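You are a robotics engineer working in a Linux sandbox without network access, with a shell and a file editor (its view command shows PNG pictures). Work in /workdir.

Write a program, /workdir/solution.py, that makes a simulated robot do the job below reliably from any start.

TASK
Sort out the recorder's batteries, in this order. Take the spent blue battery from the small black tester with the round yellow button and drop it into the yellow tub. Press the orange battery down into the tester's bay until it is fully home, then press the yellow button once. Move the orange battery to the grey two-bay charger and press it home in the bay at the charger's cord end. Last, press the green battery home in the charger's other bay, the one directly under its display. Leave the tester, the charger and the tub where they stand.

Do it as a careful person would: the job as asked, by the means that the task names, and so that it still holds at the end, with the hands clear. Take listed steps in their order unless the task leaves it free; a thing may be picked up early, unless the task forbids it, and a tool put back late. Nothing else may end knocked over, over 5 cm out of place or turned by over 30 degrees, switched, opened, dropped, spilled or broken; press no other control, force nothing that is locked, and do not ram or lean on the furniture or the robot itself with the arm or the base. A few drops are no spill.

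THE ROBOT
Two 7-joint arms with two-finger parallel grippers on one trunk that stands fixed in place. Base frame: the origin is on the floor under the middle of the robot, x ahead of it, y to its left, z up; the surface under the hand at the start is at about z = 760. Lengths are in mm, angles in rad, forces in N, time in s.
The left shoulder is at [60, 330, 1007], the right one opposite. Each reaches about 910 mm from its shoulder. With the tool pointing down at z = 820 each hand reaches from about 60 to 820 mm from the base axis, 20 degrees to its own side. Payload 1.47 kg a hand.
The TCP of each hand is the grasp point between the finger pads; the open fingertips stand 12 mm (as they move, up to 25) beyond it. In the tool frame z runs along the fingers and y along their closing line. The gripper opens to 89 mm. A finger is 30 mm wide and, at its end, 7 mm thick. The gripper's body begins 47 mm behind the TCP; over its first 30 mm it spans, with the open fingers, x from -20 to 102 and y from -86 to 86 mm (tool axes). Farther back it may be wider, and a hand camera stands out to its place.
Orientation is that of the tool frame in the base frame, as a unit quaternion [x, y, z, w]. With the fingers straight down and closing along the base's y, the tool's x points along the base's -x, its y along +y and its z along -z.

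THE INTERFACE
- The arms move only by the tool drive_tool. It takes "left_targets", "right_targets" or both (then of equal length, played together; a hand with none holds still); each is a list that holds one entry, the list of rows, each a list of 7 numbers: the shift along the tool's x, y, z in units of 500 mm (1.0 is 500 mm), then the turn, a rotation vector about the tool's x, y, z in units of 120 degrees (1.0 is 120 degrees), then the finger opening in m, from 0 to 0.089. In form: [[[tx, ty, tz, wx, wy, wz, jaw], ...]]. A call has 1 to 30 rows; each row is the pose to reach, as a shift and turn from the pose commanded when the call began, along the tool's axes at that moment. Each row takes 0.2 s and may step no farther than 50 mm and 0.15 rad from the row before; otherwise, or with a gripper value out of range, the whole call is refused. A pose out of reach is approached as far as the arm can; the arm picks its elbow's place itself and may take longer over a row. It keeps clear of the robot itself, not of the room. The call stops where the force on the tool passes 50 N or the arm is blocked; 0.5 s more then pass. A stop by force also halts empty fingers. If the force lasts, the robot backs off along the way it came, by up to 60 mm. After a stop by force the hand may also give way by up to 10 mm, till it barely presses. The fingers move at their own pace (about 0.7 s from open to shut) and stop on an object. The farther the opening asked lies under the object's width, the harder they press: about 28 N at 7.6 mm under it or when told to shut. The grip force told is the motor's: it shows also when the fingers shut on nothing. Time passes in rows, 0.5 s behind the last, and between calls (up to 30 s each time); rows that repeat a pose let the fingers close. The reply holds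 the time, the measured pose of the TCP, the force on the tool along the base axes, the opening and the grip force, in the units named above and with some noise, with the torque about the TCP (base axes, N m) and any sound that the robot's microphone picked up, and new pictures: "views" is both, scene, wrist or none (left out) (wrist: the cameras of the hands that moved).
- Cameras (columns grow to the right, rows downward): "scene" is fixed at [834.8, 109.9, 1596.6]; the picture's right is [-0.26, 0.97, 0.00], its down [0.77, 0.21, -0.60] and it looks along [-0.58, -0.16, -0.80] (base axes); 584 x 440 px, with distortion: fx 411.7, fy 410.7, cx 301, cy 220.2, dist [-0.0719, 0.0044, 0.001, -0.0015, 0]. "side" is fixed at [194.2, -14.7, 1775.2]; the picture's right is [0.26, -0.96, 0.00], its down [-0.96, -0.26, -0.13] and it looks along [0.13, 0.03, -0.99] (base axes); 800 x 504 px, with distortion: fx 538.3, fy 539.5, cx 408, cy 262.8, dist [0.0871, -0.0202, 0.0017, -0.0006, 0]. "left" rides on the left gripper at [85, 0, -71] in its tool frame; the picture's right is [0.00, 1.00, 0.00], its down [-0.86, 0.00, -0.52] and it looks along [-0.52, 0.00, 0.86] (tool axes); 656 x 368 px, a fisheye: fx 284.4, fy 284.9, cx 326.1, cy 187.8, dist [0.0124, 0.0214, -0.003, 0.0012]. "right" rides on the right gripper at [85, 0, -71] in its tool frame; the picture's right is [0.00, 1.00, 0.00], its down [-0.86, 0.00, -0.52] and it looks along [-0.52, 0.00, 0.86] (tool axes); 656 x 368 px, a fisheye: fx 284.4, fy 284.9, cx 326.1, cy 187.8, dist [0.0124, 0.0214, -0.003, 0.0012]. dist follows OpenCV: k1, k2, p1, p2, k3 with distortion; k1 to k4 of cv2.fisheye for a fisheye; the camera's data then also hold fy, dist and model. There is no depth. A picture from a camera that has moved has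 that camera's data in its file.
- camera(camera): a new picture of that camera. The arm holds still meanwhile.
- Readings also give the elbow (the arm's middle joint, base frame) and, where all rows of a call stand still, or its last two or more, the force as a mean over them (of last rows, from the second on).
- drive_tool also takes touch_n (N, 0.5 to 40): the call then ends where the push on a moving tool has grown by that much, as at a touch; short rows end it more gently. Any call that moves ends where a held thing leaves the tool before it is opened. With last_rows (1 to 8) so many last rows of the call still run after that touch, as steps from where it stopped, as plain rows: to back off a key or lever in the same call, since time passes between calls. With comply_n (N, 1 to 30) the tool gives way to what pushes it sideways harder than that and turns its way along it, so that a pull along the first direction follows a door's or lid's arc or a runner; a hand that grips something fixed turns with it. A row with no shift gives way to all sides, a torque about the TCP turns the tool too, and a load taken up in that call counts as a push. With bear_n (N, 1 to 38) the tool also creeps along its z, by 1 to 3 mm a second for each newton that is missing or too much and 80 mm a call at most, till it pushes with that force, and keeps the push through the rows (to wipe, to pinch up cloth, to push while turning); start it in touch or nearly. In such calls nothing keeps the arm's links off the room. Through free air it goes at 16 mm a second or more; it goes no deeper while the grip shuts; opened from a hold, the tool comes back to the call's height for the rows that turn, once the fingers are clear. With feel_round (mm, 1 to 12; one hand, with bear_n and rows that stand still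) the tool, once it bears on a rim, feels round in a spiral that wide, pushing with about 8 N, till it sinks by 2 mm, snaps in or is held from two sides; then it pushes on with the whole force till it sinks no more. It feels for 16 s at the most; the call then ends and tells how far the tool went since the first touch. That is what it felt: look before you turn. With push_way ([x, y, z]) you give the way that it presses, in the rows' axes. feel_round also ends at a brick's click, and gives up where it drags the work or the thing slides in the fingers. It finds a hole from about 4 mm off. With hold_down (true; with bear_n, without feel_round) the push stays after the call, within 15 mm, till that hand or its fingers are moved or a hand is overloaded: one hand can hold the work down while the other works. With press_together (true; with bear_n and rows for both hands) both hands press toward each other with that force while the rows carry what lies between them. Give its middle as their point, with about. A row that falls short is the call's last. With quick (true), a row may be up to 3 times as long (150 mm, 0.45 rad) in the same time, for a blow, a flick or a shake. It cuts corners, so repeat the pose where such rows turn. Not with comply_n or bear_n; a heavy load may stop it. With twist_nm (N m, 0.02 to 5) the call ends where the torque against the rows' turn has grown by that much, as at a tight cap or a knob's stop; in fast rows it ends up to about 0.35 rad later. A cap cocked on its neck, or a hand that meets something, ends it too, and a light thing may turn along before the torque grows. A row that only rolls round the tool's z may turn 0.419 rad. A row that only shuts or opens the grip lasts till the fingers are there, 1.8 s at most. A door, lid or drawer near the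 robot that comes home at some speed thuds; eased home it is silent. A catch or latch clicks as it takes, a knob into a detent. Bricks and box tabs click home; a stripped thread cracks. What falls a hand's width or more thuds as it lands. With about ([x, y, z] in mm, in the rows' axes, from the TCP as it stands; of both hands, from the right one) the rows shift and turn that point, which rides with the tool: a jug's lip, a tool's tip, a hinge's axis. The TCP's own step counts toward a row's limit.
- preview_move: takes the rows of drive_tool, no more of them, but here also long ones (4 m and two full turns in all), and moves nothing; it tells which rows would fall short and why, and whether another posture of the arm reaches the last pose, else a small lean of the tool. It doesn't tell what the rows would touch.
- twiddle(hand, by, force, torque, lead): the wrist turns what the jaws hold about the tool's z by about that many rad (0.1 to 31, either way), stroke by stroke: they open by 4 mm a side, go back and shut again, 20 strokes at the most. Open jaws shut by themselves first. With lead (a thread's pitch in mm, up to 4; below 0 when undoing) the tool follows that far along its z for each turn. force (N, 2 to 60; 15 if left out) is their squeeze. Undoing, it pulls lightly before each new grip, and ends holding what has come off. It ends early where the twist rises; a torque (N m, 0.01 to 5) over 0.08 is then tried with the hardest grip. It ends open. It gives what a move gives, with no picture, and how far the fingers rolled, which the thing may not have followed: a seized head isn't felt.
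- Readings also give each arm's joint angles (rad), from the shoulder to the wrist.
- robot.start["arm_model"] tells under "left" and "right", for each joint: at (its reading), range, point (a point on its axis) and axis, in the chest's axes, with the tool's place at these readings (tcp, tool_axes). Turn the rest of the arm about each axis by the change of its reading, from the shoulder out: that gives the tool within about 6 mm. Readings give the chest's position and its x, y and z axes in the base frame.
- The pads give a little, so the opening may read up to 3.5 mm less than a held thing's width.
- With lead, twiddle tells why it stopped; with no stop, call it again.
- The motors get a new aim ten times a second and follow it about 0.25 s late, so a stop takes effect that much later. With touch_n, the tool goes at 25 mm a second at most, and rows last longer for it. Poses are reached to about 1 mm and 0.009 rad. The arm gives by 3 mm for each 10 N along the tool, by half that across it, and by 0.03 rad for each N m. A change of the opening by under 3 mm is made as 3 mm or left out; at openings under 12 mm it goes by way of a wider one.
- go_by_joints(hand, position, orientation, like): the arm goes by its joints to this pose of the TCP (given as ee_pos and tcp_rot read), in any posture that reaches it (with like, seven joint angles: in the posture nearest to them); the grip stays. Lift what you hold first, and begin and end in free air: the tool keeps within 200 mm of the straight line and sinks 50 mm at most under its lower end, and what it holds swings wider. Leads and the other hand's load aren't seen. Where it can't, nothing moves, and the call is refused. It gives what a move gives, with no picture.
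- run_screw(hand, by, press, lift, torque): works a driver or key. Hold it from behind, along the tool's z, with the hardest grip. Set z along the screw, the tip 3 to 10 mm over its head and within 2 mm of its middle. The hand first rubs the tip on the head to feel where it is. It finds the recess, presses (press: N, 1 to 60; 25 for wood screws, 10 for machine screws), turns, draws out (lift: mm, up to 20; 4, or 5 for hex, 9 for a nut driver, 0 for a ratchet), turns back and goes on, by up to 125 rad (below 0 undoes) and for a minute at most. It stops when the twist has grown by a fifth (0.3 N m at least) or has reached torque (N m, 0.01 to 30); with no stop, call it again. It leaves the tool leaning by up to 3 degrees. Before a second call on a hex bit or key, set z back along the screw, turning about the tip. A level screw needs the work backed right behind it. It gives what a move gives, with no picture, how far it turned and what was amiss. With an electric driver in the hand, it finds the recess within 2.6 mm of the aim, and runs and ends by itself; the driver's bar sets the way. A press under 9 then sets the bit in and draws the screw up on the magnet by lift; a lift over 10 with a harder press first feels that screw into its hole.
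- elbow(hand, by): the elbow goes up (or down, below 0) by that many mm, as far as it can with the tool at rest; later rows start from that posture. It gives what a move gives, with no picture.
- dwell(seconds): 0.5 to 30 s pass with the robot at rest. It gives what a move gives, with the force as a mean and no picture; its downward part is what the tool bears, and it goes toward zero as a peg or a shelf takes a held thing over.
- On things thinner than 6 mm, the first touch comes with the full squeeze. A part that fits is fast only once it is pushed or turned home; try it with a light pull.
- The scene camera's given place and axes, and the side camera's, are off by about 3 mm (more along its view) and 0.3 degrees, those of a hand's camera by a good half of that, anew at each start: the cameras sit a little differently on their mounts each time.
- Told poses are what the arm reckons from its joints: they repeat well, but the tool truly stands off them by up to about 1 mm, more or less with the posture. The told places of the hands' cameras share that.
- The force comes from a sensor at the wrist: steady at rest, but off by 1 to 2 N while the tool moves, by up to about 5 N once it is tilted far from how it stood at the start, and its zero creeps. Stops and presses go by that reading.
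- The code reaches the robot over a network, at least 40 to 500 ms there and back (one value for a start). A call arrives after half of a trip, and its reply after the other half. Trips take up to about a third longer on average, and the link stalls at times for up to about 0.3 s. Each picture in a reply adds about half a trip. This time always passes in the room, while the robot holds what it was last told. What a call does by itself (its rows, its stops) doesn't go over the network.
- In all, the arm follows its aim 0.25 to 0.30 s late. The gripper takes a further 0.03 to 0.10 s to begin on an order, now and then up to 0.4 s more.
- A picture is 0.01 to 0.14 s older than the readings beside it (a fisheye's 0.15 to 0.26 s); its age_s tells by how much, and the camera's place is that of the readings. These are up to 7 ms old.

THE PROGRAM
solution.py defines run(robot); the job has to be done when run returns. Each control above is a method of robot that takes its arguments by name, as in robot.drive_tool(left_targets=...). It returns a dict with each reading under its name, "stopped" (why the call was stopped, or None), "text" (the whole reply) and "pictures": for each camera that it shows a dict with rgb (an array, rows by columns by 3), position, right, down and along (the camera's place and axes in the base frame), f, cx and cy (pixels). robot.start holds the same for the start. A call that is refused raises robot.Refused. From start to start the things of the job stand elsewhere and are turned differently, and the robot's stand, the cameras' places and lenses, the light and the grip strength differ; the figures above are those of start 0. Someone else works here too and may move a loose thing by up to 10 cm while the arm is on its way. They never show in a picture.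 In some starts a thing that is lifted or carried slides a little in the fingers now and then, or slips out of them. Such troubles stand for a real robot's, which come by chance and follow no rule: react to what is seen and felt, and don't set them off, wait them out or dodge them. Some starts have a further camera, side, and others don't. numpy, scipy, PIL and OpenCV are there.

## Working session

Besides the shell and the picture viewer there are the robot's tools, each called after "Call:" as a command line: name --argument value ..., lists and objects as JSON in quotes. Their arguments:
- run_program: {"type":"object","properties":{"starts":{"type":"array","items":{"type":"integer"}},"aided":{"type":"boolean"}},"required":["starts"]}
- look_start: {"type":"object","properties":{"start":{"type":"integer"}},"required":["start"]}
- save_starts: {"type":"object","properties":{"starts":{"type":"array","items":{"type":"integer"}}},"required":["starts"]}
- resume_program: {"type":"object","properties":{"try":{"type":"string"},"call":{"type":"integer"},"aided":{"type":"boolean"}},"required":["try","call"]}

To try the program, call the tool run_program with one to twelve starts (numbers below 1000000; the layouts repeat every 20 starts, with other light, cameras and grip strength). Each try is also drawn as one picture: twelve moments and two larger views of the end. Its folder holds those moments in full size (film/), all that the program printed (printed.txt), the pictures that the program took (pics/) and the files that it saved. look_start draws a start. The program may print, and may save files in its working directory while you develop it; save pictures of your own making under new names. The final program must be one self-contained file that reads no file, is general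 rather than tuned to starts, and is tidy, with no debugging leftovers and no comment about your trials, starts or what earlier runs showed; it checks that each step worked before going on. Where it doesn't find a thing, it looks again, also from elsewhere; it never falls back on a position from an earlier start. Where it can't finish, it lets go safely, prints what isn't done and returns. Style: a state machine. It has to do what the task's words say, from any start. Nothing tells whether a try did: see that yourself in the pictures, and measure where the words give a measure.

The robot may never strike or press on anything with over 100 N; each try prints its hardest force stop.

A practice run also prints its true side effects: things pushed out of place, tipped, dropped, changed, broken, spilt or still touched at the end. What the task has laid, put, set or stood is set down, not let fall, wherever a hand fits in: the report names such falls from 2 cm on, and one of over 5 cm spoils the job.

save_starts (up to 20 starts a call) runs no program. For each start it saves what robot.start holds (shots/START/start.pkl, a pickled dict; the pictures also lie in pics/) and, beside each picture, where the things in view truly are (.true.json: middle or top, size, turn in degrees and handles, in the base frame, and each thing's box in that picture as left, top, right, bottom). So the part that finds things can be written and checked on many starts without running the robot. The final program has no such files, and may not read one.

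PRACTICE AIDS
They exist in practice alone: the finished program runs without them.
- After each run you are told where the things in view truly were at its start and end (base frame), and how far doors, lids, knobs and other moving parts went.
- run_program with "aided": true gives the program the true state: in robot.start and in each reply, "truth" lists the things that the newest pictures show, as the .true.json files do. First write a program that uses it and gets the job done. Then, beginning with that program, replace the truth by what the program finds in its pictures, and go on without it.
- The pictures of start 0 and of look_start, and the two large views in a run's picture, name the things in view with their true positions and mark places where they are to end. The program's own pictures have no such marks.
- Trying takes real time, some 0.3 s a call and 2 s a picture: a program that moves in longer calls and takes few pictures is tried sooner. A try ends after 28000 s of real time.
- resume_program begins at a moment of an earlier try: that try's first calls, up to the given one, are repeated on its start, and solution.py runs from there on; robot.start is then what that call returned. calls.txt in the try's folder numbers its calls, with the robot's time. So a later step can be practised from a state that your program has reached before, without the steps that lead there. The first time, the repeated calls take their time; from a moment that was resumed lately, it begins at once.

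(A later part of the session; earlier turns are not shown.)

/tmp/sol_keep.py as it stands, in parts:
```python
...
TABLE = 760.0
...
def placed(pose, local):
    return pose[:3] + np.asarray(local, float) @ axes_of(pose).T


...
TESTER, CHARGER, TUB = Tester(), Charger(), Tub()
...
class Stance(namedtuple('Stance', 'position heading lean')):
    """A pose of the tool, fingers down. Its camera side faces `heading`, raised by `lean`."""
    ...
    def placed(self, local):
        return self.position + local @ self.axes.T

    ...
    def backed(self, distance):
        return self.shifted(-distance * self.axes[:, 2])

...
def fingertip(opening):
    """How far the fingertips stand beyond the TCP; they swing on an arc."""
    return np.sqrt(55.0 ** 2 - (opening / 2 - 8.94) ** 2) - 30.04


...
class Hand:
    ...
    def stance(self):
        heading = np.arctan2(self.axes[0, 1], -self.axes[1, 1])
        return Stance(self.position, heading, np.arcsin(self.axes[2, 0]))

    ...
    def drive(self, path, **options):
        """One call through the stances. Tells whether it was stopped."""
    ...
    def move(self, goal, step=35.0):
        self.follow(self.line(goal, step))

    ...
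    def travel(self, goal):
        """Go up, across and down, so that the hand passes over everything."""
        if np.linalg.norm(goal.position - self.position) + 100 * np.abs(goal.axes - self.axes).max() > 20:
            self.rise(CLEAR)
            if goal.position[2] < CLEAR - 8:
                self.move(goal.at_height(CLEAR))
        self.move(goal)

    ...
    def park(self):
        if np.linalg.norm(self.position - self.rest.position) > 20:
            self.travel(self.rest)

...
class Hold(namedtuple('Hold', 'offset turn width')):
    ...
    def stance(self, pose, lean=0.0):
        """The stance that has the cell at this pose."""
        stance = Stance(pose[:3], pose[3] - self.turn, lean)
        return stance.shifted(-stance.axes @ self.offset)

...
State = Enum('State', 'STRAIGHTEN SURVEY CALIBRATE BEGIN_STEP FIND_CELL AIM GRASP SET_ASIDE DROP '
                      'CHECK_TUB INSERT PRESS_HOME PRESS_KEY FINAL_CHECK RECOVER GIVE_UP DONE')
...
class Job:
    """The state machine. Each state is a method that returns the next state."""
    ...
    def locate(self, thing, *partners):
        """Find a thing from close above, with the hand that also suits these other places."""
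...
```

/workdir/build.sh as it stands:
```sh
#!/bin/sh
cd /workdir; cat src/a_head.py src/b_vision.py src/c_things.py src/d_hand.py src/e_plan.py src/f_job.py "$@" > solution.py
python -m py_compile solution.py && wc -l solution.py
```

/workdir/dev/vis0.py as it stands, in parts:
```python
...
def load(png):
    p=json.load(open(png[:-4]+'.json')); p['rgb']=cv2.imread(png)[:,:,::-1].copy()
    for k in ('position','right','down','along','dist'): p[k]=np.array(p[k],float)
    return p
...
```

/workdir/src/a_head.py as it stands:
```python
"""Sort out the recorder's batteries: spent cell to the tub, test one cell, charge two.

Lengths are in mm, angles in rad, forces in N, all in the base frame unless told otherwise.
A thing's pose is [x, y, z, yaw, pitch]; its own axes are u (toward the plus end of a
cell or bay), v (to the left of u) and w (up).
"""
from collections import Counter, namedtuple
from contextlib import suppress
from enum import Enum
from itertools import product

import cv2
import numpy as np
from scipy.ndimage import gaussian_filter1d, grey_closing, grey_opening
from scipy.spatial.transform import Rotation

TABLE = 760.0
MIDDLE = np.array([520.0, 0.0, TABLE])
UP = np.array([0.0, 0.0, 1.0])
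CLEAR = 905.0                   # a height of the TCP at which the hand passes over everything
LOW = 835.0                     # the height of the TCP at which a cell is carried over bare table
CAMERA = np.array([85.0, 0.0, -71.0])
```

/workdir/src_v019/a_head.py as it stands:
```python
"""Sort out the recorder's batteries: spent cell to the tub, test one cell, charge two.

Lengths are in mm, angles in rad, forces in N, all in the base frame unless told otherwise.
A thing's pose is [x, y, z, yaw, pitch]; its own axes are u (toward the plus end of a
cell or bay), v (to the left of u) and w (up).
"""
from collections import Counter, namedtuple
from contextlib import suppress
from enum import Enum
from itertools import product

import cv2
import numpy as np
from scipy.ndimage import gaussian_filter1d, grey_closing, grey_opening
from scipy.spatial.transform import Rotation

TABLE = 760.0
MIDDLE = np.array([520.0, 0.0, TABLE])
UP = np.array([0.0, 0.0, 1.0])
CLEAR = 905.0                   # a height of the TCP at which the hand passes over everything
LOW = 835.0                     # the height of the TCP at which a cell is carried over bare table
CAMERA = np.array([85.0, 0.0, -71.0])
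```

Call:
run_program --starts '[57,45,49,50]'

```text
start 57: the program ran to its end; ended at 344 s after 200 calls; force stops 0; side effects: none; picture: runs/025_start57/film.png
truly, at the start (base frame, mm): alkaline battery middle [519.0, -140.0, 779.0], turned 90.0 degrees; used battery tub middle [316.0, -135.0, 803.0], turned 155.0 degrees; rechargeable battery middle [441.0, -94.0, 767.0], turned -47.0 degrees; tester bay top [519.0, -140.0, 771.0], turned 90.0 degrees; test key middle [549.0, -119.0, 781.0], slid to -0.0 (shut 0.0, open 1.0); rear charger bay top [437.0, -2.0, 777.0], turned 94.0 degrees; rechargeable battery middle [565.0, 47.0, 767.0], turned -12.0 degrees; front charger bay top [459.0, 0.0, 777.0], turned 94.0 degrees; card backup drive plug middle [287.0, 158.0, 828.0], turned 90.0 degrees; copy key middle [504.0, 198.0, 792.0], slid to -0.0 (shut 0.0, open 1.0); headphones middle [371.0, -300.0, 800.0], turned 90.0 degrees; battery charger plug middle [287.0, 62.0, 828.0], turned 90.0 degrees; card backup drive middle [480.0, 200.0, 776.0], turned 85.0 degrees; card backup drive cord middle [350.0, 182.0, 768.0]; battery tester middle [540.0, -140.0, 770.0], turned 90.0 degrees; battery charger middle [465.0, 0.0, 773.0], turned 94.0 degrees
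truly, at the end (base frame, mm): alkaline battery middle [517.0, -142.0, 779.0], turned 90.0 degrees; used battery tub middle [370.0, -124.0, 803.0], turned 155.0 degrees; rechargeable battery middle [441.0, -94.0, 767.0], turned -47.0 degrees; tester bay top [517.0, -142.0, 771.0], turned 90.0 degrees; test key middle [547.0, -121.0, 781.0], slid to -0.0 (shut 0.0, open 1.0); rear charger bay top [437.0, -2.0, 777.0], turned 94.0 degrees; rechargeable battery middle [565.0, 47.0, 767.0], turned -12.0 degrees; front charger bay top [459.0, 0.0, 777.0], turned 94.0 degrees; headphones middle [371.0, -300.0, 800.0], turned 90.0 degrees; card backup drive plug middle [287.0, 158.0, 828.0], turned 90.0 degrees; card backup drive cord middle [350.0, 182.0, 768.0]; headphone cable middle [379.0, -519.0, 762.0]; copy key middle [504.0, 198.0, 792.0], slid to -0.0 (shut 0.0, open 1.0); card backup drive middle [480.0, 200.0, 776.0], turned 85.0 degrees; battery charger plug middle [287.0, 62.0, 828.0], turned 90.0 degrees; battery tester middle [538.0, -142.0, 770.0], turned 90.0 degrees
truly, parts that move: test key slides from 0 (shut) to 1 (open) mm: -0 at the start, -0 to -0 on the way, -0 at the end; copy key slides from 0 (shut) to 1 (open) mm: -0 at the start, -0 to -0 on the way, -0 at the end

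start 45: the program ran to its end; ended at 352 s after 194 calls; force stops 0; side effects: none; picture: runs/025_start45/film.png
truly, at the start (base frame, mm): alkaline battery middle [519.0, -140.0, 779.0], turned 90.0 degrees; used battery tub middle [276.0, -147.0, 803.0], turned 167.0 degrees; rechargeable battery middle [394.0, -148.0, 767.0], turned 27.0 degrees; tester bay top [519.0, -140.0, 771.0], turned 90.0 degrees; test key middle [549.0, -119.0, 781.0], slid to -0.0 (shut 0.0, open 1.0); rear charger bay top [437.0, -2.0, 777.0], turned 94.0 degrees; rechargeable battery middle [585.0, 44.0, 767.0], turned 66.0 degrees; front charger bay top [459.0, 0.0, 777.0], turned 94.0 degrees; battery charger plug middle [287.0, 62.0, 828.0], turned 90.0 degrees; card backup drive plug middle [287.0, 158.0, 828.0], turned 90.0 degrees; headphones middle [371.0, -300.0, 800.0], turned 90.0 degrees; battery charger cord middle [344.0, 31.0, 768.0]; copy key middle [504.0, 198.0, 792.0], slid to -0.0 (shut 0.0, open 1.0); card backup drive cord middle [350.0, 182.0, 768.0]; card backup drive middle [480.0, 200.0, 776.0], turned 85.0 degrees; battery charger middle [465.0, 0.0, 773.0], turned 94.0 degrees
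truly, at the end (base frame, mm): alkaline battery middle [529.0, -122.0, 779.0], turned 91.0 degrees; used battery tub middle [276.0, -147.0, 803.0], turned 167.0 degrees; rechargeable battery middle [394.0, -148.0, 767.0], turned 27.0 degrees; tester bay top [530.0, -122.0, 771.0], turned 91.0 degrees; test key middle [560.0, -101.0, 781.0], slid to -0.0 (shut 0.0, open 1.0); rear charger bay top [437.0, -2.0, 777.0], turned 94.0 degrees; rechargeable battery middle [585.0, 44.0, 767.0], turned 66.0 degrees; front charger bay top [459.0, 0.0, 777.0], turned 94.0 degrees; headphones middle [371.0, -300.0, 800.0], turned 90.0 degrees; card backup drive plug middle [287.0, 158.0, 828.0], turned 90.0 degrees; card backup drive cord middle [350.0, 182.0, 768.0]; headphone cable middle [379.0, -520.0, 762.0]; copy key middle [504.0, 198.0, 792.0], slid to -0.0 (shut 0.0, open 1.0); card backup drive middle [480.0, 200.0, 776.0], turned 85.0 degrees; battery charger plug middle [287.0, 62.0, 828.0], turned 90.0 degrees; headphone plug middle [496.0, -590.0, 764.0], turned 90.0 degrees
truly, parts that move: test key slides from 0 (shut) to 1 (open) mm: -0 at the start, -0 to -0 on the way, -0 at the end; copy key slides from 0 (shut) to 1 (open) mm: -0 at the start, -0 to -0 on the way, -0 at the end

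start 49: the program ran to its end; ended at 331 s after 195 calls; force stops 0; side effects: none; picture: runs/025_start49/film.png
truly, at the start (base frame, mm): alkaline battery middle [519.0, -90.0, 779.0], turned 90.0 degrees; used battery tub middle [295.0, -24.0, 803.0], turned -62.0 degrees; rechargeable battery middle [424.0, -41.0, 767.0], turned 72.0 degrees; tester bay top [519.0, -90.0, 771.0], turned 90.0 degrees; test key middle [549.0, -69.0, 781.0], slid to -0.0 (shut 0.0, open 1.0); rear charger bay top [437.0, 48.0, 777.0], turned 94.0 degrees; rechargeable battery middle [609.0, 95.0, 767.0], turned -83.0 degrees; front charger bay top [459.0, 50.0, 777.0], turned 94.0 degrees; battery charger plug middle [287.0, 112.0, 828.0], turned 90.0 degrees; card backup drive plug middle [287.0, 208.0, 828.0], turned 90.0 degrees; headphones middle [371.0, -250.0, 800.0], turned 90.0 degrees; battery charger cord middle [344.0, 81.0, 768.0]; card backup drive cord middle [350.0, 232.0, 768.0]; copy key middle [504.0, 248.0, 792.0], slid to -0.0 (shut 0.0, open 1.0); battery charger middle [465.0, 50.0, 773.0], turned 94.0 degrees; card backup drive middle [480.0, 250.0, 776.0], turned 85.0 degrees
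truly, at the end (base frame, mm): alkaline battery middle [515.0, -83.0, 779.0], turned 91.0 degrees; used battery tub middle [295.0, -24.0, 803.0], turned -62.0 degrees; rechargeable battery middle [424.0, -41.0, 767.0], turned 72.0 degrees; tester bay top [515.0, -83.0, 771.0], turned 91.0 degrees; test key middle [545.0, -62.0, 781.0], slid to -0.0 (shut 0.0, open 1.0); rear charger bay top [437.0, 48.0, 777.0], turned 94.0 degrees; rechargeable battery middle [609.0, 95.0, 767.0], turned -83.0 degrees; front charger bay top [459.0, 50.0, 777.0], turned 94.0 degrees; card backup drive plug middle [287.0, 208.0, 828.0], turned 90.0 degrees; headphones middle [371.0, -250.0, 800.0], turned 90.0 degrees; card backup drive cord middle [350.0, 232.0, 768.0]; headphone cable middle [379.0, -470.0, 762.0]; copy key middle [504.0, 248.0, 792.0], slid to -0.0 (shut 0.0, open 1.0); battery charger plug middle [287.0, 112.0, 828.0], turned 90.0 degrees; card backup drive middle [480.0, 250.0, 776.0], turned 85.0 degrees; headphone plug middle [496.0, -540.0, 764.0], turned 90.0 degrees
truly, parts that move: test key slides from 0 (shut) to 1 (open) mm: -0 at the start, -0 to -0 on the way, -0 at the end; copy key slides from 0 (shut) to 1 (open) mm: -0 at the start, -0 to -0 on the way, -0 at the end

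start 50: the program ran to its end; ended at 343 s after 194 calls; force stops 0; side effects: none; picture: runs/025_start50/film.png
truly, at the start (base frame, mm): alkaline battery middle [519.0, -140.0, 779.0], turned 90.0 degrees; used battery tub middle [313.0, -121.0, 803.0], turned -65.0 degrees; rechargeable battery middle [432.0, -81.0, 767.0], turned 42.0 degrees; tester bay top [519.0, -140.0, 771.0], turned 90.0 degrees; test key middle [549.0, -119.0, 781.0], slid to -0.0 (shut 0.0, open 1.0); rear charger bay top [437.0, -2.0, 777.0], turned 94.0 degrees; rechargeable battery middle [492.0, 115.0, 767.0], turned 171.0 degrees; front charger bay top [459.0, 0.0, 777.0], turned 94.0 degrees; battery charger plug middle [287.0, 62.0, 828.0], turned 90.0 degrees; card backup drive plug middle [287.0, 158.0, 828.0], turned 90.0 degrees; headphones middle [371.0, -300.0, 800.0], turned 90.0 degrees; battery charger cord middle [344.0, 31.0, 768.0]; card backup drive cord middle [350.0, 182.0, 768.0]; copy key middle [504.0, 198.0, 792.0], slid to -0.0 (shut 0.0, open 1.0); battery charger middle [465.0, 0.0, 773.0], turned 94.0 degrees; card backup drive middle [480.0, 200.0, 776.0], turned 85.0 degrees
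truly, at the end (base frame, mm): alkaline battery middle [558.0, -113.0, 779.0], turned 92.0 degrees; used battery tub middle [313.0, -121.0, 803.0], turned -65.0 degrees; rechargeable battery middle [432.0, -81.0, 767.0], turned 42.0 degrees; tester bay top [558.0, -114.0, 771.0], turned 92.0 degrees; test key middle [588.0, -92.0, 781.0], slid to -0.0 (shut 0.0, open 1.0); rear charger bay top [437.0, -2.0, 777.0], turned 94.0 degrees; rechargeable battery middle [492.0, 115.0, 767.0], turned 171.0 degrees; front charger bay top [459.0, 0.0, 777.0], turned 94.0 degrees; headphones middle [371.0, -300.0, 800.0], turned 90.0 degrees; card backup drive plug middle [287.0, 158.0, 828.0], turned 90.0 degrees; card backup drive cord middle [350.0, 182.0, 768.0]; headphone cable middle [379.0, -519.0, 762.0]; copy key middle [504.0, 198.0, 792.0], slid to -0.0 (shut 0.0, open 1.0); card backup drive middle [480.0, 200.0, 776.0], turned 85.0 degrees; battery charger plug middle [287.0, 62.0, 828.0], turned 90.0 degrees; headphone plug middle [496.0, -590.0, 764.0], turned 90.0 degrees
truly, parts that move: test key slides from 0 (shut) to 1 (open) mm: -0 at the start, -0 to -0 on the way, -0 at the end; copy key slides from 0 (shut) to 1 (open) mm: -0 at the start, -0 to -0 on the way, -0 at the end
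```

```bash
cd /workdir; for r in runs/025_*; do echo $r; grep ^down $r/key.txt; grep -v ^down $r/key.txt | awk '{c[$1" "$2" "$NF]++} END{for(k in c) print k, c[k]}' | sort; done; grep -v ^down runs/025_start50/key.txt | head -30; grep -n "err" runs/025_start50/log.txt | sed -n 30,60p
```

```text
runs/025_start45
down [ 548.3 -117.7  805. ] 89.79855842824315 right [-0.5  0.7  1.1  1.9 -0.7  1.   0.9]
down [ 550.9 -109.5  805. ] 90.58687710480484 right [-0.4  0.6  1.   1.9 -0.7  1.   0.9]
down [ 553.2 -104.8  805. ] 90.46797614440959 right [-0.4  0.6  0.9  1.9 -0.6  1.   0.8]
down [ 555.7 -103.8  805. ] 90.59357322903593 right [-0.3  0.6  0.8  1.9 -0.5  0.9  0.8]
fast 1 click 20
slow05 1 click 20
slow1 1 click 20
runs/025_start49
down [549.  -70.5 805. ] 89.67418927771455 right [-0.2  0.6  0.7  1.8 -0.5  0.9  0.8]
down [549.1 -69.3 805. ] 89.58415087873662 right [-0.2  0.6  0.8  1.8 -0.5  0.9  0.8]
down [547.2 -69.4 805. ] 89.78978648434271 right [-0.3  0.6  0.9  1.8 -0.6  1.   0.9]
down [547.3 -65.7 805. ] 89.73105457408917 right [-1.8 -0.7  2.2  1.8  0.7  1.   0.1]
fast 1 click 20
slow05 1 click 20
slow1 1 click 20
runs/025_start50
down [ 550.1 -119.8  805. ] 90.00641636585496 right [-0.2  0.4  0.6  1.9 -0.3  0.9  0.6]
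down [ 559.9 -114.   805. ] 90.28733307167052 right [-0.2  0.5  0.7  1.9 -0.4  0.9  0.7]
down [ 569.2 -107.9  805. ] 90.49309664849609 right [-0.2  0.6  0.7  1.8 -0.5  0.9  0.7]
down [578.7 -99.9 805. ] 91.12646785245772 right [-0.2  0.6  0.8  1.8 -0.5  1.   0.7]
fast 1 click 19
fast 2 click 1
slow05 1 click 20
slow1 1 click 18
slow1 2 click 2
runs/025_start57
down [ 549.2 -119.3  805. ] 90.11220784790031 right [ 0.2  0.4  0.2  2.  -0.1  0.8  0.5]
down [ 549.6 -120.6  805. ] 90.08368616044844 right [ 0.2  0.4  0.2  2.  -0.1  0.8  0.5]
down [ 547.7 -121.4  805. ] 90.29129789279324 right [ 0.2  0.4  0.2  2.  -0.1  0.8  0.5]
down [ 548.  -120.8  805. ] 90.00004530682753 right [ 0.2  0.4  0.2  2.  -0.1  0.8  0.5]
fast 1 click 20
slow05 1 click 20
slow1 1 click 20
slow1 1 heard: click 
slow05 1 heard: click 
fast 1 heard: click 
slow1 1 heard: click 
slow05 1 heard: click 
fast 1 heard: click 
slow1 1 heard: click 
slow05 1 heard: click 
fast 1 heard: click 
slow1 1 heard: click 
slow05 1 heard: click 
fast 1 heard: click 
slow1 1 heard: click 
slow05 1 heard: click 
fast 1 heard: click 
slow1 2 heard: click, click 
slow05 1 heard: click 
fast 1 heard: click 
slow1 1 heard: click 
slow05 1 heard: click 
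fast 1 heard: click 
slow1 1 heard: click 
slow05 1 heard: click 
fast 1 heard: click 
slow1 1 heard: click 
slow05 1 heard: click 
fast 1 heard: click 
slow1 1 heard: click 
slow05 1 heard: click 
fast 1 heard: click 
75:   r 10 zmax 820 to [ 550.1 -119.8  820. ] h0 l0.00 err [-0.6 -0.4  0.2] w0.0 q [-0.1  0.6  0.6]   heard: click
76:   r 1 zmax 812 to [ 550.1 -119.8  812. ] h0 l0.00 err [-0.1 -0.1 -0.3] w0.0 q [-0.1  0.6  0.7]  
77:   r 16 zmax 820 to [ 550.1 -119.8  820. ] h0 l0.00 err [-0.   0.1 -0.1] w0.0 q [-0.1  0.6  0.6]   heard: click
78:   r 1 zmax 812 to [ 550.1 -119.8  812. ] h0 l0.00 err [ 0.9 -0.   0.5] w0.0 q [-0.1  0.6  0.7]  
79:   r 6 zmax 820 to [ 550.1 -119.8  820. ] h0 l0.00 err [ 0.1  0.4 -0.7] w0.0 q [-0.2  0.6  0.7]   heard: click
80:   r 1 zmax 812 to [ 550.1 -119.8  812. ] h0 l0.00 err [-0.3 -0.1  0.4] w0.0 q [-0.2  0.6  0.7]  
81:   r 10 zmax 820 to [ 550.1 -119.8  820. ] h0 l0.00 err [-0.1 -0.3 -0.3] w0.0 q [-0.2  0.6  0.7]   heard: click
82:   r 1 zmax 812 to [ 550.1 -119.8  812. ] h0 l0.00 err [ 0.1 -0.2  0.4] w0.0 q [-0.1  0.6  0.7]  
83:   r 16 zmax 820 to [ 550.1 -119.8  820. ] h0 l0.00 err [-0.2 -0.  -0.2] w0.0 q [-0.1  0.6  0.7]   heard: click
84:   r 1 zmax 812 to [ 550.1 -119.8  812. ] h0 l0.00 err [ 0.2  0.1 -0.2] w0.0 q [-0.1  0.6  0.7]  
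85:   r 6 zmax 820 to [ 550.1 -119.8  820. ] h0 l0.00 err [ 0.5  0.1 -0.5] w0.0 q [-0.2  0.6  0.6]   heard: click
86:   r 1 zmax 812 to [ 550.1 -119.8  812. ] h0 l0.00 err [-0.3  0.6  1.3] w0.0 q [-0.1  0.6  0.7]  
87:   r 10 zmax 820 to [ 550.1 -119.8  820. ] h0 l0.00 err [ 0.4 -0.4 -0.6] w0.0 q [-0.1  0.6  0.7]   heard: click
88:   r 1 zmax 812 to [ 550.1 -119.8  812. ] h0 l0.00 err [-0.6 -0.2  0.1] w0.0 q [-0.1  0.6  0.7]  
89:   r 16 zmax 820 to [ 550.1 -119.8  820. ] h0 l0.00 err [ 0.3 -0.1 -0.6] w0.0 q [-0.1  0.6  0.6]   heard: click
90:   r 1 zmax 812 to [ 550.1 -119.8  812. ] h0 l0.00 err [-0.2  0.5  0.5] w0.0 q [-0.1  0.6  0.6]  
91:   r 6 zmax 820 to [ 550.1 -119.8  820. ] h0 l0.00 err [-0.1 -0.6 -0.2] w0.0 q [-0.2  0.6  0.7]   heard: click
92:   r 1 zmax 812 to [ 550.1 -119.8  812. ] h0 l0.00 err [-0.   0.4  0.6] w0.0 q [-0.1  0.6  0.7]  
93:   r 10 zmax 820 to [ 550.1 -119.8  820. ] h0 l0.00 err [ 0.3 -0.2 -0.3] w0.0 q [-0.2  0.6  0.7]   heard: click
94:   r 1 zmax 812 to [ 550.1 -119.8  812. ] h0 l0.00 err [ 0.2 -0.  -0.2] w0.0 q [-0.2  0.6  0.7]  
95:   r 16 zmax 820 to [ 550.1 -119.8  820. ] h0 l0.00 err [ 0.3 -0.1  0.9] w0.0 q [-0.1  0.6  0.7]   heard: click
96:   r 1 zmax 812 to [ 550.1 -119.8  812. ] h0 l0.00 err [-0.7  0.4 -0.9] w0.0 q [-0.1  0.6  0.7]  
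97:   r 6 zmax 820 to [ 550.1 -119.8  820. ] h0 l0.00 err [ 0.6 -0.1  0.5] w0.0 q [-0.1  0.6  0.6]   heard: click
98:   r 1 zmax 812 to [ 550.1 -119.8  812. ] h0 l0.00 err [-0.3 -0.   0.1] w0.0 q [-0.1  0.6  0.7]  
99:   r 10 zmax 820 to [ 550.1 -119.8  820. ] h0 l0.00 err [-0.1  0.3 -0.4] w0.0 q [-0.1  0.6  0.6]   heard: click
100:   r 1 zmax 812 to [ 550.1 -119.8  812. ] h0 l0.00 err [ 1.  -0.8  0.3] w0.0 q [-0.1  0.6  0.7]  
101:   r 16 zmax 820 to [ 550.1 -119.8  820. ] h0 l0.00 err [-0.7  0.5 -0.3] w0.0 q [-0.1  0.6  0.6]   heard: click
102:   r 1 zmax 812 to [ 550.1 -119.8  812. ] h0 l0.00 err [ 0.5 -0.   0.3] w0.0 q [-0.1  0.6  0.7]  
103:   r 6 zmax 820 to [ 550.1 -119.8  820. ] h0 l0.00 err [-0.  -0.   0.1] w0.0 q [-0.1  0.6  0.7]   heard: click
104:   r 5 zmax 905 to [ 550.4 -119.8  905. ] h0 l-0.00 err [ 0.6 -0.7  0.6] w0.0 q [-0.2  0.7  0.6]  
105:   r 4 zmax 905 to [ 480.9 -162.6  905. ] h20 l0.25 err [-0.8  0.4 -0.8] w0.0 q [-0.3  0.7 -0.1]  
```

```bash
cd /workdir; for s in 57 45 49; do echo $s; grep -n "err" runs/025_start$s/log.txt | sed -n 30,42p; done; tail -5 runs/025_start50/calls.txt; ls runs/025_start50; python - <<'EOF'
import pickle,glob
for s in (57,50,45,49,0):
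    try:
        d=pickle.load(open(f'/workdir/shots/{s}/start.pkl','rb'))
        print(s,d['chest position'],d['arm_model']['right']['range'],d['arm_model']['right']['point'][0])
    except Exception as e: print(s,e)
EOF
```

```text
57
79:   r 3 zmax 882 to [ 549.2 -119.3  835. ] h0 l0.00 err [-0.5  0.8  0.4] w0.0 q [0.2 0.2 0.5]  
80:   r 1 zmax 812 to [ 549.2 -119.3  812. ] h0 l0.00 err [ 0.2 -0.2 -0.2] w0.0 q [0.2 0.2 0.5]  
81:   r 10 zmax 820 to [ 549.2 -119.3  820. ] h0 l0.00 err [-0.9  0.3 -0.4] w0.0 q [0.2 0.2 0.5]   heard: click
82:   r 1 zmax 812 to [ 549.2 -119.3  812. ] h0 l0.00 err [ 1.3 -0.3  0.6] w0.0 q [0.2 0.2 0.5]  
83:   r 16 zmax 820 to [ 549.2 -119.3  820. ] h0 l0.00 err [-0.8  0.5 -0.2] w0.0 q [0.2 0.2 0.5]   heard: click
84:   r 1 zmax 812 to [ 549.2 -119.3  812. ] h0 l0.00 err [0.2 0.  0.2] w0.0 q [0.2 0.2 0.5]  
85:   r 6 zmax 820 to [ 549.2 -119.3  820. ] h0 l0.00 err [ 0.3  0.  -0.3] w0.0 q [0.2 0.2 0.5]   heard: click
86:   r 1 zmax 812 to [ 549.2 -119.3  812. ] h0 l0.00 err [-0.4 -0.1 -0. ] w0.0 q [0.2 0.2 0.5]  
87:   r 10 zmax 820 to [ 549.2 -119.3  820. ] h0 l0.00 err [-0.2  0.  -0.3] w0.0 q [0.2 0.2 0.5]   heard: click
88:   r 1 zmax 812 to [ 549.2 -119.3  812. ] h0 l0.00 err [0.  0.2 0.6] w0.0 q [0.2 0.2 0.5]  
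89:   r 16 zmax 820 to [ 549.2 -119.3  820. ] h0 l0.00 err [ 0.2 -0.4 -0.3] w0.0 q [0.2 0.2 0.5]   heard: click
90:   r 1 zmax 812 to [ 549.2 -119.3  812. ] h0 l0.00 err [ 0.6 -0.3  0.2] w0.0 q [0.2 0.2 0.5]  
91:   r 6 zmax 820 to [ 549.2 -119.3  820. ] h0 l0.00 err [-0.8  0.5 -0. ] w0.0 q [0.2 0.2 0.5]   heard: click
45
75:   r 10 zmax 820 to [ 548.3 -117.7  820. ] h-0 l0.00 err [0.8 0.9 1.1] w0.0 q [-0.5  1.   0.9]   heard: click
76:   r 1 zmax 812 to [ 548.3 -117.7  812. ] h-0 l0.00 err [-0.2 -0.1  0.3] w0.0 q [-0.5  1.   0.9]  
77:   r 16 zmax 820 to [ 548.3 -117.7  820. ] h-0 l0.00 err [-0.4 -0.2 -1. ] w0.0 q [-0.5  1.   0.9]   heard: click
78:   r 1 zmax 812 to [ 548.3 -117.7  812. ] h-0 l0.00 err [ 0.5 -0.3  0.8] w0.0 q [-0.5  1.   0.9]  
79:   r 6 zmax 820 to [ 548.3 -117.7  820. ] h-0 l0.00 err [-0.3 -0.2 -0.1] w0.0 q [-0.5  1.   0.9]   heard: click
80:   r 1 zmax 812 to [ 548.3 -117.7  812. ] h-0 l0.00 err [ 0.6  0.  -0.4] w0.0 q [-0.5  1.   0.9]  
81:   r 10 zmax 820 to [ 548.3 -117.7  820. ] h-0 l0.00 err [-0.9 -0.3  0.3] w0.0 q [-0.5  1.   0.9]   heard: click
82:   r 1 zmax 812 to [ 548.3 -117.7  812. ] h-0 l0.00 err [0.9 1.2 0.8] w0.0 q [-0.5  1.   0.9]  
83:   r 16 zmax 820 to [ 548.3 -117.7  820. ] h-0 l0.00 err [-0.4 -1.  -1.2] w0.0 q [-0.5  1.   0.9]   heard: click
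84:   r 1 zmax 812 to [ 548.3 -117.7  812. ] h-0 l0.00 err [0.1 0.5 0.5] w0.0 q [-0.5  1.   0.9]  
85:   r 6 zmax 820 to [ 548.3 -117.7  820. ] h-0 l0.00 err [-0.  -0.6 -0.6] w0.0 q [-0.5  1.   0.9]   heard: click
86:   r 1 zmax 812 to [ 548.3 -117.7  812. ] h-0 l0.00 err [-0.2 -0.2 -0.3] w0.0 q [-0.5  1.   0.9]  
87:   r 10 zmax 820 to [ 548.3 -117.7  820. ] h-0 l0.00 err [-0.2  0.7  0.4] w0.0 q [-0.5  1.   0.9]   heard: click
49
75:   r 1 zmax 812 to [549.  -70.5 812. ] h-0 l0.00 err [ 0.2 -0.7  0.7] w0.0 q [-0.2  0.7  0.8]  
76:   r 10 zmax 820 to [549.  -70.5 820. ] h-0 l0.00 err [-0.6  0.5 -0.7] w0.0 q [-0.2  0.7  0.8]   heard: click
77:   r 1 zmax 812 to [549.  -70.5 812. ] h-0 l0.00 err [0.4 0.2 0.8] w0.0 q [-0.2  0.7  0.8]  
78:   r 16 zmax 820 to [549.  -70.5 820. ] h-0 l0.00 err [ 0.1 -0.9 -0.2] w0.0 q [-0.2  0.7  0.8]   heard: click
79:   r 1 zmax 812 to [549.  -70.5 812. ] h-0 l0.00 err [0.  0.6 0.4] w0.0 q [-0.2  0.7  0.8]  
80:   r 6 zmax 820 to [549.  -70.5 820. ] h-0 l0.00 err [-0.1 -0.2 -0. ] w0.0 q [-0.2  0.7  0.8]   heard: click
81:   r 1 zmax 812 to [549.  -70.5 812. ] h-0 l0.00 err [ 0.1  0.5 -0.3] w0.0 q [-0.1  0.7  0.8]  
82:   r 10 zmax 820 to [549.  -70.5 820. ] h-0 l0.00 err [-0.1 -0.8 -0.4] w0.0 q [-0.2  0.8  0.8]   heard: click
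83:   r 1 zmax 812 to [549.  -70.5 812. ] h-0 l0.00 err [0.1 0.8 0.6] w0.0 q [-0.2  0.7  0.8]  
84:   r 16 zmax 820 to [549.  -70.5 820. ] h-0 l0.00 err [ 0.4 -0.2  0.1] w0.0 q [-0.2  0.7  0.8]   heard: click
85:   r 1 zmax 812 to [549.  -70.5 812. ] h-0 l0.00 err [-0.4  0.1 -0.4] w0.0 q [-0.2  0.7  0.8]  
86:   r 6 zmax 820 to [549.  -70.5 820. ] h-0 l0.00 err [ 0.3  0.1 -0.1] w0.0 q [-0.2  0.7  0.8]   heard: click
87:   r 1 zmax 812 to [549.  -70.5 812. ] h-0 l0.00 err [ 0.  -0.2  0.5] w0.0 q [-0.2  0.7  0.8]  
190 335.8 s drive_tool
191 336.7 s drive_tool
192 338.6 s drive_tool
193 340.3 s drive_tool
194 343.4 s drive_tool
calls.txt
film
film.png
key.txt
log.txt
pics
printed.txt
solution.py
57 [Errno 2] No such file or directory: '/workdir/shots/57/start.pkl'
50 [Errno 2] No such file or directory: '/workdir/shots/50/start.pkl'
45 [Errno 2] No such file or directory: '/workdir/shots/45/start.pkl'
49 [Errno 2] No such file or directory: '/workdir/shots/49/start.pkl'
0 [0.0, -0.0, 1007.1] [[-3.05433, 3.05433], [-2.02458, 2.05949], [-3.05433, 3.05433], [-0.05236, 3.15905], [-3.05433, 3.05433], [-1.65806, 3.10669], [-3.05433, 3.05433]] [60.0, -330.0, 0.0]
```

```bash
cd /workdir; cat > dev/keytest.py <<'EOF'


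def _heard(hand):
    r = hand.reply
    return (' '.join(l for l in r['text'].split('\n') if l.startswith('heard')) or '-') + f" {'ST' if r['stopped'] else ''}"
PROFILES = {
 'slow1': [(4, 3, 2, 1, 0, -1, -2, -3, 4, 15)],
 'slow05': [(3.5, 3, 2.5, 2, 1.5, 1, .5, 0, -.5, -1, -1.5, -2, -2.5, -3, 4, 15)],
 'split1': [(4, 3, 2, 1, 0, -1, -2, -3), None],
 'splitf': [(3, -1, -4, -4), None],
}
def _exp(self):
    out = open('key.txt', 'w')
    def P(*a): print(*a, file=out, flush=True)
    for rnd in range(16):
        pose, hand = self.locate(TESTER), self.hand
        key = np.r_[placed(pose, (*TESTER.key, 0))[:2], TABLE + TESTER.height + fingertip(0)]
        down = Stance(key, pose[3] - np.pi / 2, 0)
        hand.jaw = 0
        hand.travel(down.backed(30))
        P('down', down.position, np.degrees(pose[3]), hand.side, hand.joints)
        for k in range(3):
            for name, profs in PROFILES.items():
                hand.move(down.backed(7))
                res = []
                for prof in profs:
                    if prof is None:
                        F = hand.reply[hand.side + '_force']; z = hand.position[2] - key[2]
                        res.append(f'F{np.array(F)} z{z:.1f}')
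                        hand.drive([hand.stance.backed(d) for d in (7, 18)])
                    else:
                        hand.drive([down.backed(d) for d in prof])
                    res.append(_heard(hand))
                a = ' | '.join(res)
                P(name, a.count('click'), a)
    hand.park()
    return State.DONE
Job.begin_step = _exp
EOF
./build.sh dev/debug.py dev/keytest.py
```

```text
1445 solution.py
```

Call:
run_program --starts '[50,45]'

```text
start 50: the program ran to its end; ended at 1001 s after 626 calls; force stops 0; side effects: tester was pushed out of place; picture: runs/026_start50/film.png
truly, at the start (base frame, mm): alkaline battery middle [519.0, -140.0, 779.0], turned 90.0 degrees; used battery tub middle [313.0, -121.0, 803.0], turned -65.0 degrees; rechargeable battery middle [432.0, -81.0, 767.0], turned 42.0 degrees; tester bay top [519.0, -140.0, 771.0], turned 90.0 degrees; test key middle [549.0, -119.0, 781.0], slid to -0.0 (shut 0.0, open 1.0); rear charger bay top [437.0, -2.0, 777.0], turned 94.0 degrees; rechargeable battery middle [492.0, 115.0, 767.0], turned 171.0 degrees; front charger bay top [459.0, 0.0, 777.0], turned 94.0 degrees; battery charger plug middle [287.0, 62.0, 828.0], turned 90.0 degrees; card backup drive plug middle [287.0, 158.0, 828.0], turned 90.0 degrees; headphones middle [371.0, -300.0, 800.0], turned 90.0 degrees; battery charger cord middle [344.0, 31.0, 768.0]; card backup drive cord middle [350.0, 182.0, 768.0]; copy key middle [504.0, 198.0, 792.0], slid to -0.0 (shut 0.0, open 1.0); battery charger middle [465.0, 0.0, 773.0], turned 94.0 degrees; card backup drive middle [480.0, 200.0, 776.0], turned 85.0 degrees
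truly, at the end (base frame, mm): alkaline battery middle [627.0, -63.0, 779.0], turned 90.0 degrees; used battery tub middle [313.0, -121.0, 803.0], turned -65.0 degrees; rechargeable battery middle [432.0, -81.0, 767.0], turned 42.0 degrees; tester bay top [628.0, -63.0, 771.0], turned 90.0 degrees; test key middle [658.0, -41.0, 781.0], slid to -0.0 (shut 0.0, open 1.0); rear charger bay top [437.0, -2.0, 777.0], turned 94.0 degrees; rechargeable battery middle [492.0, 115.0, 767.0], turned 171.0 degrees; front charger bay top [459.0, 0.0, 777.0], turned 94.0 degrees; headphones middle [371.0, -300.0, 800.0], turned 90.0 degrees; card backup drive plug middle [287.0, 158.0, 828.0], turned 90.0 degrees; card backup drive cord middle [350.0, 182.0, 768.0]; headphone cable middle [379.0, -519.0, 762.0]; copy key middle [504.0, 198.0, 792.0], slid to -0.0 (shut 0.0, open 1.0); card backup drive middle [480.0, 200.0, 776.0], turned 85.0 degrees; battery charger plug middle [287.0, 62.0, 828.0], turned 90.0 degrees; headphone plug middle [496.0, -590.0, 764.0], turned 90.0 degrees
truly, parts that move: test key slides from 0 (shut) to 1 (open) mm: -0 at the start, -0 to 1.2 on the way, -0 at the end; copy key slides from 0 (shut) to 1 (open) mm: -0 at the start, -0 to -0 on the way, -0 at the end; rail clamp slides from -35 (shut) to 135 (open) mm: -0 at the start, -0 to -0 on the way, -0 at the end; red wing screw turns from 0 (shut) to 120 (open) degrees: 0 at the start, 0 to 0 on the way, 0 at the end

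start 45: the program ran to its end; ended at 1006 s after 626 calls; force stops 0; side effects: none; picture: runs/026_start45/film.png
truly, at the start (base frame, mm): alkaline battery middle [519.0, -140.0, 779.0], turned 90.0 degrees; used battery tub middle [276.0, -147.0, 803.0], turned 167.0 degrees; rechargeable battery middle [394.0, -148.0, 767.0], turned 27.0 degrees; tester bay top [519.0, -140.0, 771.0], turned 90.0 degrees; test key middle [549.0, -119.0, 781.0], slid to -0.0 (shut 0.0, open 1.0); rear charger bay top [437.0, -2.0, 777.0], turned 94.0 degrees; rechargeable battery middle [585.0, 44.0, 767.0], turned 66.0 degrees; front charger bay top [459.0, 0.0, 777.0], turned 94.0 degrees; battery charger plug middle [287.0, 62.0, 828.0], turned 90.0 degrees; card backup drive plug middle [287.0, 158.0, 828.0], turned 90.0 degrees; headphones middle [371.0, -300.0, 800.0], turned 90.0 degrees; battery charger cord middle [344.0, 31.0, 768.0]; copy key middle [504.0, 198.0, 792.0], slid to -0.0 (shut 0.0, open 1.0); card backup drive cord middle [350.0, 182.0, 768.0]; card backup drive middle [480.0, 200.0, 776.0], turned 85.0 degrees; battery charger middle [465.0, 0.0, 773.0], turned 94.0 degrees
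truly, at the end (base frame, mm): alkaline battery middle [558.0, -110.0, 779.0], turned 91.0 degrees; used battery tub middle [276.0, -147.0, 803.0], turned 167.0 degrees; rechargeable battery middle [394.0, -148.0, 767.0], turned 27.0 degrees; tester bay top [558.0, -110.0, 771.0], turned 91.0 degrees; test key middle [588.0, -89.0, 781.0], slid to -0.0 (shut 0.0, open 1.0); rear charger bay top [437.0, -2.0, 777.0], turned 94.0 degrees; rechargeable battery middle [585.0, 44.0, 767.0], turned 66.0 degrees; front charger bay top [459.0, 0.0, 777.0], turned 94.0 degrees; headphones middle [371.0, -300.0, 800.0], turned 90.0 degrees; card backup drive plug middle [287.0, 158.0, 828.0], turned 90.0 degrees; card backup drive cord middle [350.0, 182.0, 768.0]; headphone cable middle [379.0, -520.0, 762.0]; copy key middle [504.0, 198.0, 792.0], slid to -0.0 (shut 0.0, open 1.0); card backup drive middle [480.0, 200.0, 776.0], turned 85.0 degrees; battery charger plug middle [287.0, 62.0, 828.0], turned 90.0 degrees; headphone plug middle [496.0, -590.0, 764.0], turned 90.0 degrees
truly, parts that move: test key slides from 0 (shut) to 1 (open) mm: -0 at the start, -0 to 1.2 on the way, -0 at the end; copy key slides from 0 (shut) to 1 (open) mm: -0 at the start, -0 to -0 on the way, -0 at the end
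```

```bash
cd /workdir; for r in runs/026_*; do echo $r; grep -v ^down $r/key.txt | awk '{c[$1" "$2]++} END{for(k in c) print k, c[k]}' | sort; grep -v ^down $r/key.txt | awk '$2!=1'; done; grep split runs/026_start50/key.txt | head -24
```

```text
runs/026_start45
slow05 1 48
slow1 1 48
split1 1 48
splitf 1 47
splitf 2 1
splitf 2 heard: click, click  | F[-1.  -0.6  8.4] z0.2 | - 
runs/026_start50
slow05 1 48
slow1 1 48
split1 1 48
splitf 1 48
split1 1 heard: click  | F[-1.3 -0.3  6.7] z0.2 | - 
splitf 1 heard: click  | F[-2.5 -0.9  7.5] z0.4 | - 
split1 1 heard: click  | F[-2.1 -0.9  6.3] z0.6 | - 
splitf 1 heard: click  | F[-3.  -0.8  9.4] z0.5 | - 
split1 1 heard: click  | F[-2.5 -1.1  5.8] z0.3 | - 
splitf 1 heard: click  | F[-2.2 -0.3  6.8] z0.3 | - 
split1 1 heard: click  | F[-2.4 -0.6  4.2] z0.5 | - 
splitf 1 heard: click  | F[-2.2 -1.3  6.7] z0.4 | - 
split1 1 heard: click  | F[-2.4 -0.7  5.7] z0.6 | - 
splitf 1 heard: click  | F[-2.  -1.3  6.8] z0.6 | - 
split1 1 heard: click  | F[-2.7 -0.4  6.9] z0.5 | - 
splitf 1 heard: click  | F[-2.5 -1.5  7.3] z0.4 | - 
split1 1 heard: click  | F[-1.7 -0.5  6.3] z0.6 | - 
splitf 1 heard: click  | F[-3.  -1.3  7.6] z0.5 | - 
split1 1 heard: click  | F[-2.9 -0.2  5.2] z0.4 | - 
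splitf 1 heard: click  | F[-2.6 -1.2  6.6] z0.5 | - 
split1 1 heard: click  | F[-2.4 -1.4  6.5] z0.5 | - 
splitf 1 heard: click  | F[-2.9 -1.1  8.2] z0.3 | - 
split1 1 heard: click  | F[-2.4 -1.8  6.6] z0.5 | - 
splitf 1 heard: click  | F[-1.9 -0.9  8.5] z0.4 | - 
split1 1 heard: click  | F[-2.7 -0.5  5.2] z0.5 | - 
splitf 1 heard: click  | F[-2.2 -0.6  7.3] z0.6 | - 
split1 1 heard: click  | F[-1.2 -0.9  4.8] z0.5 | - 
splitf 1 heard: click  | F[-2.4 -1.4  7.8] z0.6 | - 
```

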